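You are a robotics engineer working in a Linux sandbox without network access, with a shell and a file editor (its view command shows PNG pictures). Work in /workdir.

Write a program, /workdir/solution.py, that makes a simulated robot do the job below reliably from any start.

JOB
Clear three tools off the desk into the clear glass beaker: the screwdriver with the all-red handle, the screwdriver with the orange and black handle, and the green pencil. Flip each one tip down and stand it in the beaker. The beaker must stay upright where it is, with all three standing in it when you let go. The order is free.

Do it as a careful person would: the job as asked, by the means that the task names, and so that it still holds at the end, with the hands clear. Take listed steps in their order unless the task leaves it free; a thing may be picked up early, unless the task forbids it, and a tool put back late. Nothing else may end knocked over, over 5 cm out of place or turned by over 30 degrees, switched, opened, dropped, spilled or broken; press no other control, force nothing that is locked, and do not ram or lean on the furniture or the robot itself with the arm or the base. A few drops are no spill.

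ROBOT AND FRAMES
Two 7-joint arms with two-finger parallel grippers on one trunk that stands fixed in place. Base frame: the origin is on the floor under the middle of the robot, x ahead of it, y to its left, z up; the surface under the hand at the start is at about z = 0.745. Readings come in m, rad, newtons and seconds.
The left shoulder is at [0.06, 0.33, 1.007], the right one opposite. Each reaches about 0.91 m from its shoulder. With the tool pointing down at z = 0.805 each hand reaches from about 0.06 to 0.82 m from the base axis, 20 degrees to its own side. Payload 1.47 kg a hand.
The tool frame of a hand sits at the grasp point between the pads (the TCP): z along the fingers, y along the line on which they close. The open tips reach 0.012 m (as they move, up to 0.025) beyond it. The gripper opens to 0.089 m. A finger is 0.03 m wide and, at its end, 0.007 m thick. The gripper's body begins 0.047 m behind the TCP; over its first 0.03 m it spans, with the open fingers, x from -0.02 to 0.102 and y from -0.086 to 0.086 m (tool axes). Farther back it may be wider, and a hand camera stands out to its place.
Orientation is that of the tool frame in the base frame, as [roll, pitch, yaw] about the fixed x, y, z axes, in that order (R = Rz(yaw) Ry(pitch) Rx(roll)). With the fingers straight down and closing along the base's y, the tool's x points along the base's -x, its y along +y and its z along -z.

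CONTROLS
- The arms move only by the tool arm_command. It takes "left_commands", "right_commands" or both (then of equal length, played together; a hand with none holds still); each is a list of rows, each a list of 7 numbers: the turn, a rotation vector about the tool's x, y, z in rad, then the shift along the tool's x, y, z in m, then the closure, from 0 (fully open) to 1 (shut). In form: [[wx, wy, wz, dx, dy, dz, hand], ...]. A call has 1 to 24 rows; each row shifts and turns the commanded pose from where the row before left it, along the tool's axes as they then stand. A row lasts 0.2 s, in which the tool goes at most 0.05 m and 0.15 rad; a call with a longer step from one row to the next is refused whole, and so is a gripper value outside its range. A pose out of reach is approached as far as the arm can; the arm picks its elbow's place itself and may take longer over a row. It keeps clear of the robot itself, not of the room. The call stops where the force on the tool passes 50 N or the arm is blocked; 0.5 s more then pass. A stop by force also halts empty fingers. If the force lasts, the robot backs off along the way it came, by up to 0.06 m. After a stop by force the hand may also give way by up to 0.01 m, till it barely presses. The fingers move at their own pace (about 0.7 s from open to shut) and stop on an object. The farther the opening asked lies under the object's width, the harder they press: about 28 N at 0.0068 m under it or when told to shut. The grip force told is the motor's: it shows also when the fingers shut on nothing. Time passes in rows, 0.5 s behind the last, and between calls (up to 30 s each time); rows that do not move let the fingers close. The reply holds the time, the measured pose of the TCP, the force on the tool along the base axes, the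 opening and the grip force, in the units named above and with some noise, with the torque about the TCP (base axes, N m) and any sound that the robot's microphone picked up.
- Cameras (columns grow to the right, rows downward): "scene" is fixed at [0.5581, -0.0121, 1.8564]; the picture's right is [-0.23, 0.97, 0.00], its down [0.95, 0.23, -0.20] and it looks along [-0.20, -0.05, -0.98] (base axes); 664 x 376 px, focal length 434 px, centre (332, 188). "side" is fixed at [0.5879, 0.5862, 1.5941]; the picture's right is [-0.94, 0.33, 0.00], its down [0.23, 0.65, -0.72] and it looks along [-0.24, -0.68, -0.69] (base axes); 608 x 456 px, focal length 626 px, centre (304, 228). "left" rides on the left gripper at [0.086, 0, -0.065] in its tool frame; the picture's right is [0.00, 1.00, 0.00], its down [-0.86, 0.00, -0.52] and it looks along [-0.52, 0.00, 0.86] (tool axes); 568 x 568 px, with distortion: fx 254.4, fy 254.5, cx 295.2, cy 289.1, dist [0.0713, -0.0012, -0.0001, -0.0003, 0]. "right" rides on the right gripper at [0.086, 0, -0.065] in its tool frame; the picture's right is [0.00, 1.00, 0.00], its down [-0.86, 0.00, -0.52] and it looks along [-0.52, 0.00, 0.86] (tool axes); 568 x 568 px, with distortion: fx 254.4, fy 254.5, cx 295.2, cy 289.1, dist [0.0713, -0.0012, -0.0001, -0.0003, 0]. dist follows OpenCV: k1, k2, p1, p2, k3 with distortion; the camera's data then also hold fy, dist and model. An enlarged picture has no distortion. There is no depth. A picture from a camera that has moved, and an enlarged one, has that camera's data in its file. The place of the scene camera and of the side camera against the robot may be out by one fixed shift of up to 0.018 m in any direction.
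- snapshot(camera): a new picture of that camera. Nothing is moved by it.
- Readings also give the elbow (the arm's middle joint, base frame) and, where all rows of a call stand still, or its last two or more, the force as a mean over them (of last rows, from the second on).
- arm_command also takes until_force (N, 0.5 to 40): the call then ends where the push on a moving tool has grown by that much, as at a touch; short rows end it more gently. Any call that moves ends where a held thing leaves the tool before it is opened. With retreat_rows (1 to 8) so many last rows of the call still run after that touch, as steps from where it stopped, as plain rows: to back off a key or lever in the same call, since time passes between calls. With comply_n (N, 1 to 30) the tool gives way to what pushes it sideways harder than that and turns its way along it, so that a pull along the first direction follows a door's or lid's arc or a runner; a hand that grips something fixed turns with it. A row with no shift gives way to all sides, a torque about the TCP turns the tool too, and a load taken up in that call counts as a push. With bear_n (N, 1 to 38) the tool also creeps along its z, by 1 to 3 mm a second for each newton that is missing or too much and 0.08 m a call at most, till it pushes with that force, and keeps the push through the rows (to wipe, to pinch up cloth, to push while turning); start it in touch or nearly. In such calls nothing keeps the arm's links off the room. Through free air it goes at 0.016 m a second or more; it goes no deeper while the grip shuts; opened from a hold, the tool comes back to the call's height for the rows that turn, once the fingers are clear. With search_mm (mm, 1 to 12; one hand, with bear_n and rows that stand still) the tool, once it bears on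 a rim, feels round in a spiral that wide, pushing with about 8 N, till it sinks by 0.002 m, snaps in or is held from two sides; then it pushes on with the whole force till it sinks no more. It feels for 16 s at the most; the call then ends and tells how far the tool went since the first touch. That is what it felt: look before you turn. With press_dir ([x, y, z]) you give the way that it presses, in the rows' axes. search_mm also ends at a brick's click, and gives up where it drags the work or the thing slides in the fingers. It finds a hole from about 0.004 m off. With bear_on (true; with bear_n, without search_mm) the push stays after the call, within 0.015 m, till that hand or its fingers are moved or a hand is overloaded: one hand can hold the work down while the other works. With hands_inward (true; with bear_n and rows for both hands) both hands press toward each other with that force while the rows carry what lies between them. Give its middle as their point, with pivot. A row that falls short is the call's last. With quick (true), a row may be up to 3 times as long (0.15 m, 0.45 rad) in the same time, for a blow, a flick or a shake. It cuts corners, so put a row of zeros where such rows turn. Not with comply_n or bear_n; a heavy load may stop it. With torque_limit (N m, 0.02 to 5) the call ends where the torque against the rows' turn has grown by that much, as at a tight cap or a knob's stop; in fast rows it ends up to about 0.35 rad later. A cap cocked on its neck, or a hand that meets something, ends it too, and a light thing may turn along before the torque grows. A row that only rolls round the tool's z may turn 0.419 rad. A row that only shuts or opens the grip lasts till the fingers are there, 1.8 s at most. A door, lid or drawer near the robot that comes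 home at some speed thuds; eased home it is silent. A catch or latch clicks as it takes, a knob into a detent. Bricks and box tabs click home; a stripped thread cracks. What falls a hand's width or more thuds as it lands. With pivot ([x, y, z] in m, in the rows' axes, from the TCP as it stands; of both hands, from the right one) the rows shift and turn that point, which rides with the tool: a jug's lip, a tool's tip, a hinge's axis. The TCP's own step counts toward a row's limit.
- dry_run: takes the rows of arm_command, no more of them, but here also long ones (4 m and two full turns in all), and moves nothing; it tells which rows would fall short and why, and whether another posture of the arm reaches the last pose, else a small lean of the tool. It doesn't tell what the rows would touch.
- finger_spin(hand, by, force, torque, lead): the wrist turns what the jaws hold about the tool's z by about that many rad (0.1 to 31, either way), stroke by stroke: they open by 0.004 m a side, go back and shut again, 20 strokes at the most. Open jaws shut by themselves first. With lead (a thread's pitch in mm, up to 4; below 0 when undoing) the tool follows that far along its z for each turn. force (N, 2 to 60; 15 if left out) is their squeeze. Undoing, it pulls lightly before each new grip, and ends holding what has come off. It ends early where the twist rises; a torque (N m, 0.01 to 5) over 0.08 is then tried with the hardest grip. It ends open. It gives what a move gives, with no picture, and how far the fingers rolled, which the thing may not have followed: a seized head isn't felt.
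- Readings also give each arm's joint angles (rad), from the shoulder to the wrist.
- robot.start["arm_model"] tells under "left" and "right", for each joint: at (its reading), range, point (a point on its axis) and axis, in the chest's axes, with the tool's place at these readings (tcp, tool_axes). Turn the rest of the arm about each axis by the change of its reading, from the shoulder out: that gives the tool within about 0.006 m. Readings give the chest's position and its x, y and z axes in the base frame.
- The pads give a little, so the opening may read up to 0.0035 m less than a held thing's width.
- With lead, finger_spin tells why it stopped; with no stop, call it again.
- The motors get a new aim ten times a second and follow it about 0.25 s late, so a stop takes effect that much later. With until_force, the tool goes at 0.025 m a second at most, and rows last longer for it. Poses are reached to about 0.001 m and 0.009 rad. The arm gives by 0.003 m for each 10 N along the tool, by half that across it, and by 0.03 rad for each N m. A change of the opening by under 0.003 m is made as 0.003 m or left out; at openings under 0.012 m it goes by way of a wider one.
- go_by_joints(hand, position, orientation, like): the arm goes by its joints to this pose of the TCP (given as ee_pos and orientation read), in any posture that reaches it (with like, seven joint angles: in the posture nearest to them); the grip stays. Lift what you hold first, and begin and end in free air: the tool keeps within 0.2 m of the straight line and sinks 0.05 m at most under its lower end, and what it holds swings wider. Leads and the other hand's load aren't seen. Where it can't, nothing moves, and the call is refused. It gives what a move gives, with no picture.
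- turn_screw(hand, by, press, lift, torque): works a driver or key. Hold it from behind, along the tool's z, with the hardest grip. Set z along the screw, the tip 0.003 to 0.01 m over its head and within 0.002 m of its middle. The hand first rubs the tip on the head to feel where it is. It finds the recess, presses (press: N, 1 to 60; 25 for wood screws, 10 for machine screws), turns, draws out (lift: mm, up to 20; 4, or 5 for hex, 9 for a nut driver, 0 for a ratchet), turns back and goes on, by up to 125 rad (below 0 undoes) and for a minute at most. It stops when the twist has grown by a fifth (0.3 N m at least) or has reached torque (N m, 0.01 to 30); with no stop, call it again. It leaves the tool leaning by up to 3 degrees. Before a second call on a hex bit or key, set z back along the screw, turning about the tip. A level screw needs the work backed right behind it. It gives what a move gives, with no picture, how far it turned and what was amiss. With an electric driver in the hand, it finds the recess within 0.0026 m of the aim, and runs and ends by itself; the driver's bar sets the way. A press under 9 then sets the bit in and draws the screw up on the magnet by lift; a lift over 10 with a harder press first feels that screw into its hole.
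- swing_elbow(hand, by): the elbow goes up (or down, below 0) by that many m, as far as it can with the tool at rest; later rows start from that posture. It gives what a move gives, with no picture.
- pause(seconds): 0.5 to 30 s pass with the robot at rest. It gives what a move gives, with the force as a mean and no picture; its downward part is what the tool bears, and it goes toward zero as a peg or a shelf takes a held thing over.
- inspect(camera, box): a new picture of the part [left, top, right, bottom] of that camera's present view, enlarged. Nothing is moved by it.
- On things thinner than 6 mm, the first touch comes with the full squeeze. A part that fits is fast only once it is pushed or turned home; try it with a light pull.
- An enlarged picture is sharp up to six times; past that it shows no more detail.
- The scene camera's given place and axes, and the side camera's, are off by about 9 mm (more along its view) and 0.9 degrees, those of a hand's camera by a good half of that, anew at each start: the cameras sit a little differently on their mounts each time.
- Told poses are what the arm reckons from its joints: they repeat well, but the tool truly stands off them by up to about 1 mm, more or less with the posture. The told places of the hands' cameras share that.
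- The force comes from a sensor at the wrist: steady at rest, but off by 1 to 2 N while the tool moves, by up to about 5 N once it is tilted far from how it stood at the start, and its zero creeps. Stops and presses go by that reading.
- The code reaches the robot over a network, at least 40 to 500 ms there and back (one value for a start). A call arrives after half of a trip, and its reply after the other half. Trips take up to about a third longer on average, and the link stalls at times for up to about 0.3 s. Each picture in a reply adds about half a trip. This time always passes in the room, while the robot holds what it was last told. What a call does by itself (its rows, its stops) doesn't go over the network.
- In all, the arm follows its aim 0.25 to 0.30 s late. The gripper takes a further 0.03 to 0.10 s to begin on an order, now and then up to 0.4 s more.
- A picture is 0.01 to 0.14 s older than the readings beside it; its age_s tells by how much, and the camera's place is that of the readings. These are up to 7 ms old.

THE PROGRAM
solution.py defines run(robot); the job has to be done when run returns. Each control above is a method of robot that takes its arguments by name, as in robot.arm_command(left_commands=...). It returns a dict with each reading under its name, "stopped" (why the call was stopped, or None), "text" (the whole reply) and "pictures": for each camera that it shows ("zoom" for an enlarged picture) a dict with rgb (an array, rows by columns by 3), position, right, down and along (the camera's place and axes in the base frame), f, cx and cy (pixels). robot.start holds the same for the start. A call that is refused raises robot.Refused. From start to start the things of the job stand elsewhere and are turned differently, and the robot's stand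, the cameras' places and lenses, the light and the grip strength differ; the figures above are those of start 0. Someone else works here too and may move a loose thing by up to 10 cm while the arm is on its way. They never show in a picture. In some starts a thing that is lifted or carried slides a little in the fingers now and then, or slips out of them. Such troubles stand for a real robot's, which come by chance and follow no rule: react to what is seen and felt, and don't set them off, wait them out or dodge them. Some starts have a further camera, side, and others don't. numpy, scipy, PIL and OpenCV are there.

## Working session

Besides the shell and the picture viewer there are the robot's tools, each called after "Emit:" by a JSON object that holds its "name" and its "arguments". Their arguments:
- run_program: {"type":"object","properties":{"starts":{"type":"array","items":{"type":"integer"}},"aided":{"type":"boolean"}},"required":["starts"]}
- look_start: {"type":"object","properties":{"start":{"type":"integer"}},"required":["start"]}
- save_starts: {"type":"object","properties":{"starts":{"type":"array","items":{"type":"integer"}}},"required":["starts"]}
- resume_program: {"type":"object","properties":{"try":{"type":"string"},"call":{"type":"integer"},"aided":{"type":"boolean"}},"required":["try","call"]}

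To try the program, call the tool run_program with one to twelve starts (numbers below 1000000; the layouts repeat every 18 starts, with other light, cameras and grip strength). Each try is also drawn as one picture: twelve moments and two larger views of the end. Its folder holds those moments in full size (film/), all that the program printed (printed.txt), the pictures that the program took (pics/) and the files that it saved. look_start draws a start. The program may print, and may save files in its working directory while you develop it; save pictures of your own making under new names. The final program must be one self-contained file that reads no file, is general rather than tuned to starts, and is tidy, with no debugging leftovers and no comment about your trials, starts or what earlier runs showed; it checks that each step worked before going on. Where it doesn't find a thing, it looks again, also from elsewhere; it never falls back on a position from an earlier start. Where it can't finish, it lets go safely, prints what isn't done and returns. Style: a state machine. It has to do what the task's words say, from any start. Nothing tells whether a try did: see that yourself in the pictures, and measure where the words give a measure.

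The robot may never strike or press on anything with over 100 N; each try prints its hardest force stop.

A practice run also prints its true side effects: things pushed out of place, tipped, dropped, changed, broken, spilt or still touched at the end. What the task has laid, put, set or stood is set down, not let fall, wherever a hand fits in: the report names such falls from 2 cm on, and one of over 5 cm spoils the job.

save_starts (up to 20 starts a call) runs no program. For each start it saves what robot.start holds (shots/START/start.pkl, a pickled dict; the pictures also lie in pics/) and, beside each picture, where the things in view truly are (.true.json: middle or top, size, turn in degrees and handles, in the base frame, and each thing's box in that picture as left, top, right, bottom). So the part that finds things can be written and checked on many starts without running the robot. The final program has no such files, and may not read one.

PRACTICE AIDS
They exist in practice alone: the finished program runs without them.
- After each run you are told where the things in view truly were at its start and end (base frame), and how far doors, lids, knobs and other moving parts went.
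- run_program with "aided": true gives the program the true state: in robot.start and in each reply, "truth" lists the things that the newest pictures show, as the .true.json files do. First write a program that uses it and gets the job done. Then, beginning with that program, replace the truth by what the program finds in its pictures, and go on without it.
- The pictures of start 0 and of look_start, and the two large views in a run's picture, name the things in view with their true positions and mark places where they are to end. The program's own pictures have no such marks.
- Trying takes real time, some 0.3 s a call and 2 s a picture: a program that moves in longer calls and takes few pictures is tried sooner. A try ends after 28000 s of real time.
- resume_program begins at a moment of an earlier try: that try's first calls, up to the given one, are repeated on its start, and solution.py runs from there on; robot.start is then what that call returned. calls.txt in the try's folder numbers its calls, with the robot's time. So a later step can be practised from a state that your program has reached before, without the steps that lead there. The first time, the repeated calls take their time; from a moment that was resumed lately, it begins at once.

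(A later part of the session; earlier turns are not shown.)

View /workdir/dev/m.png

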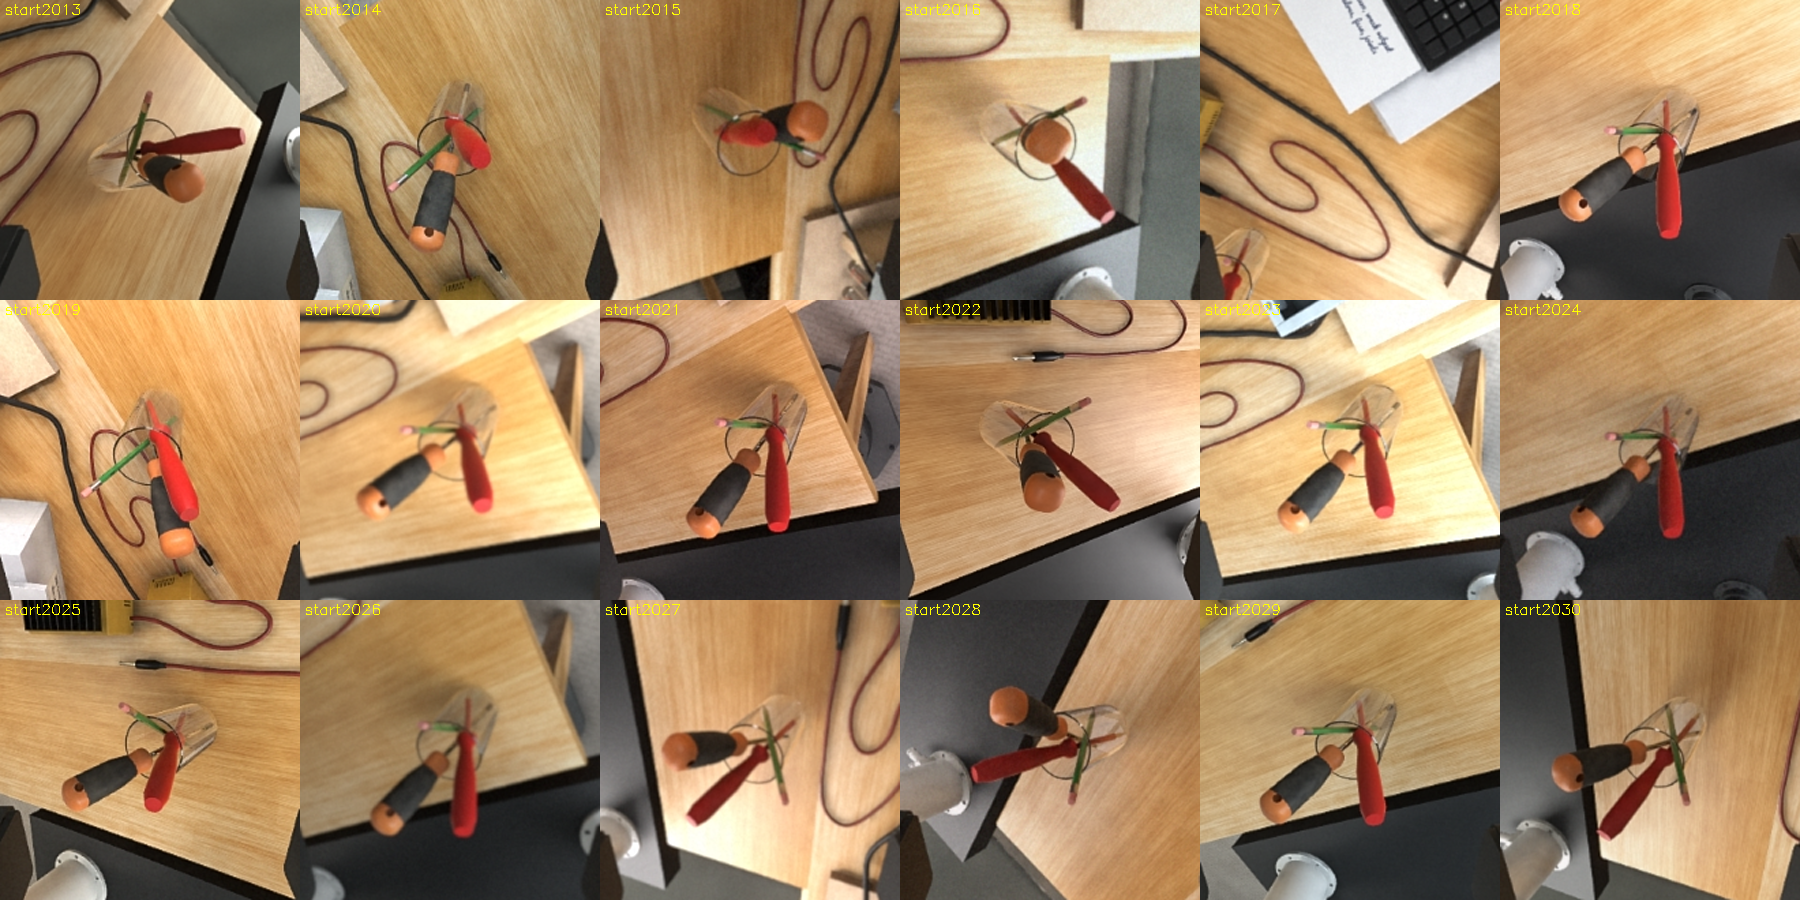

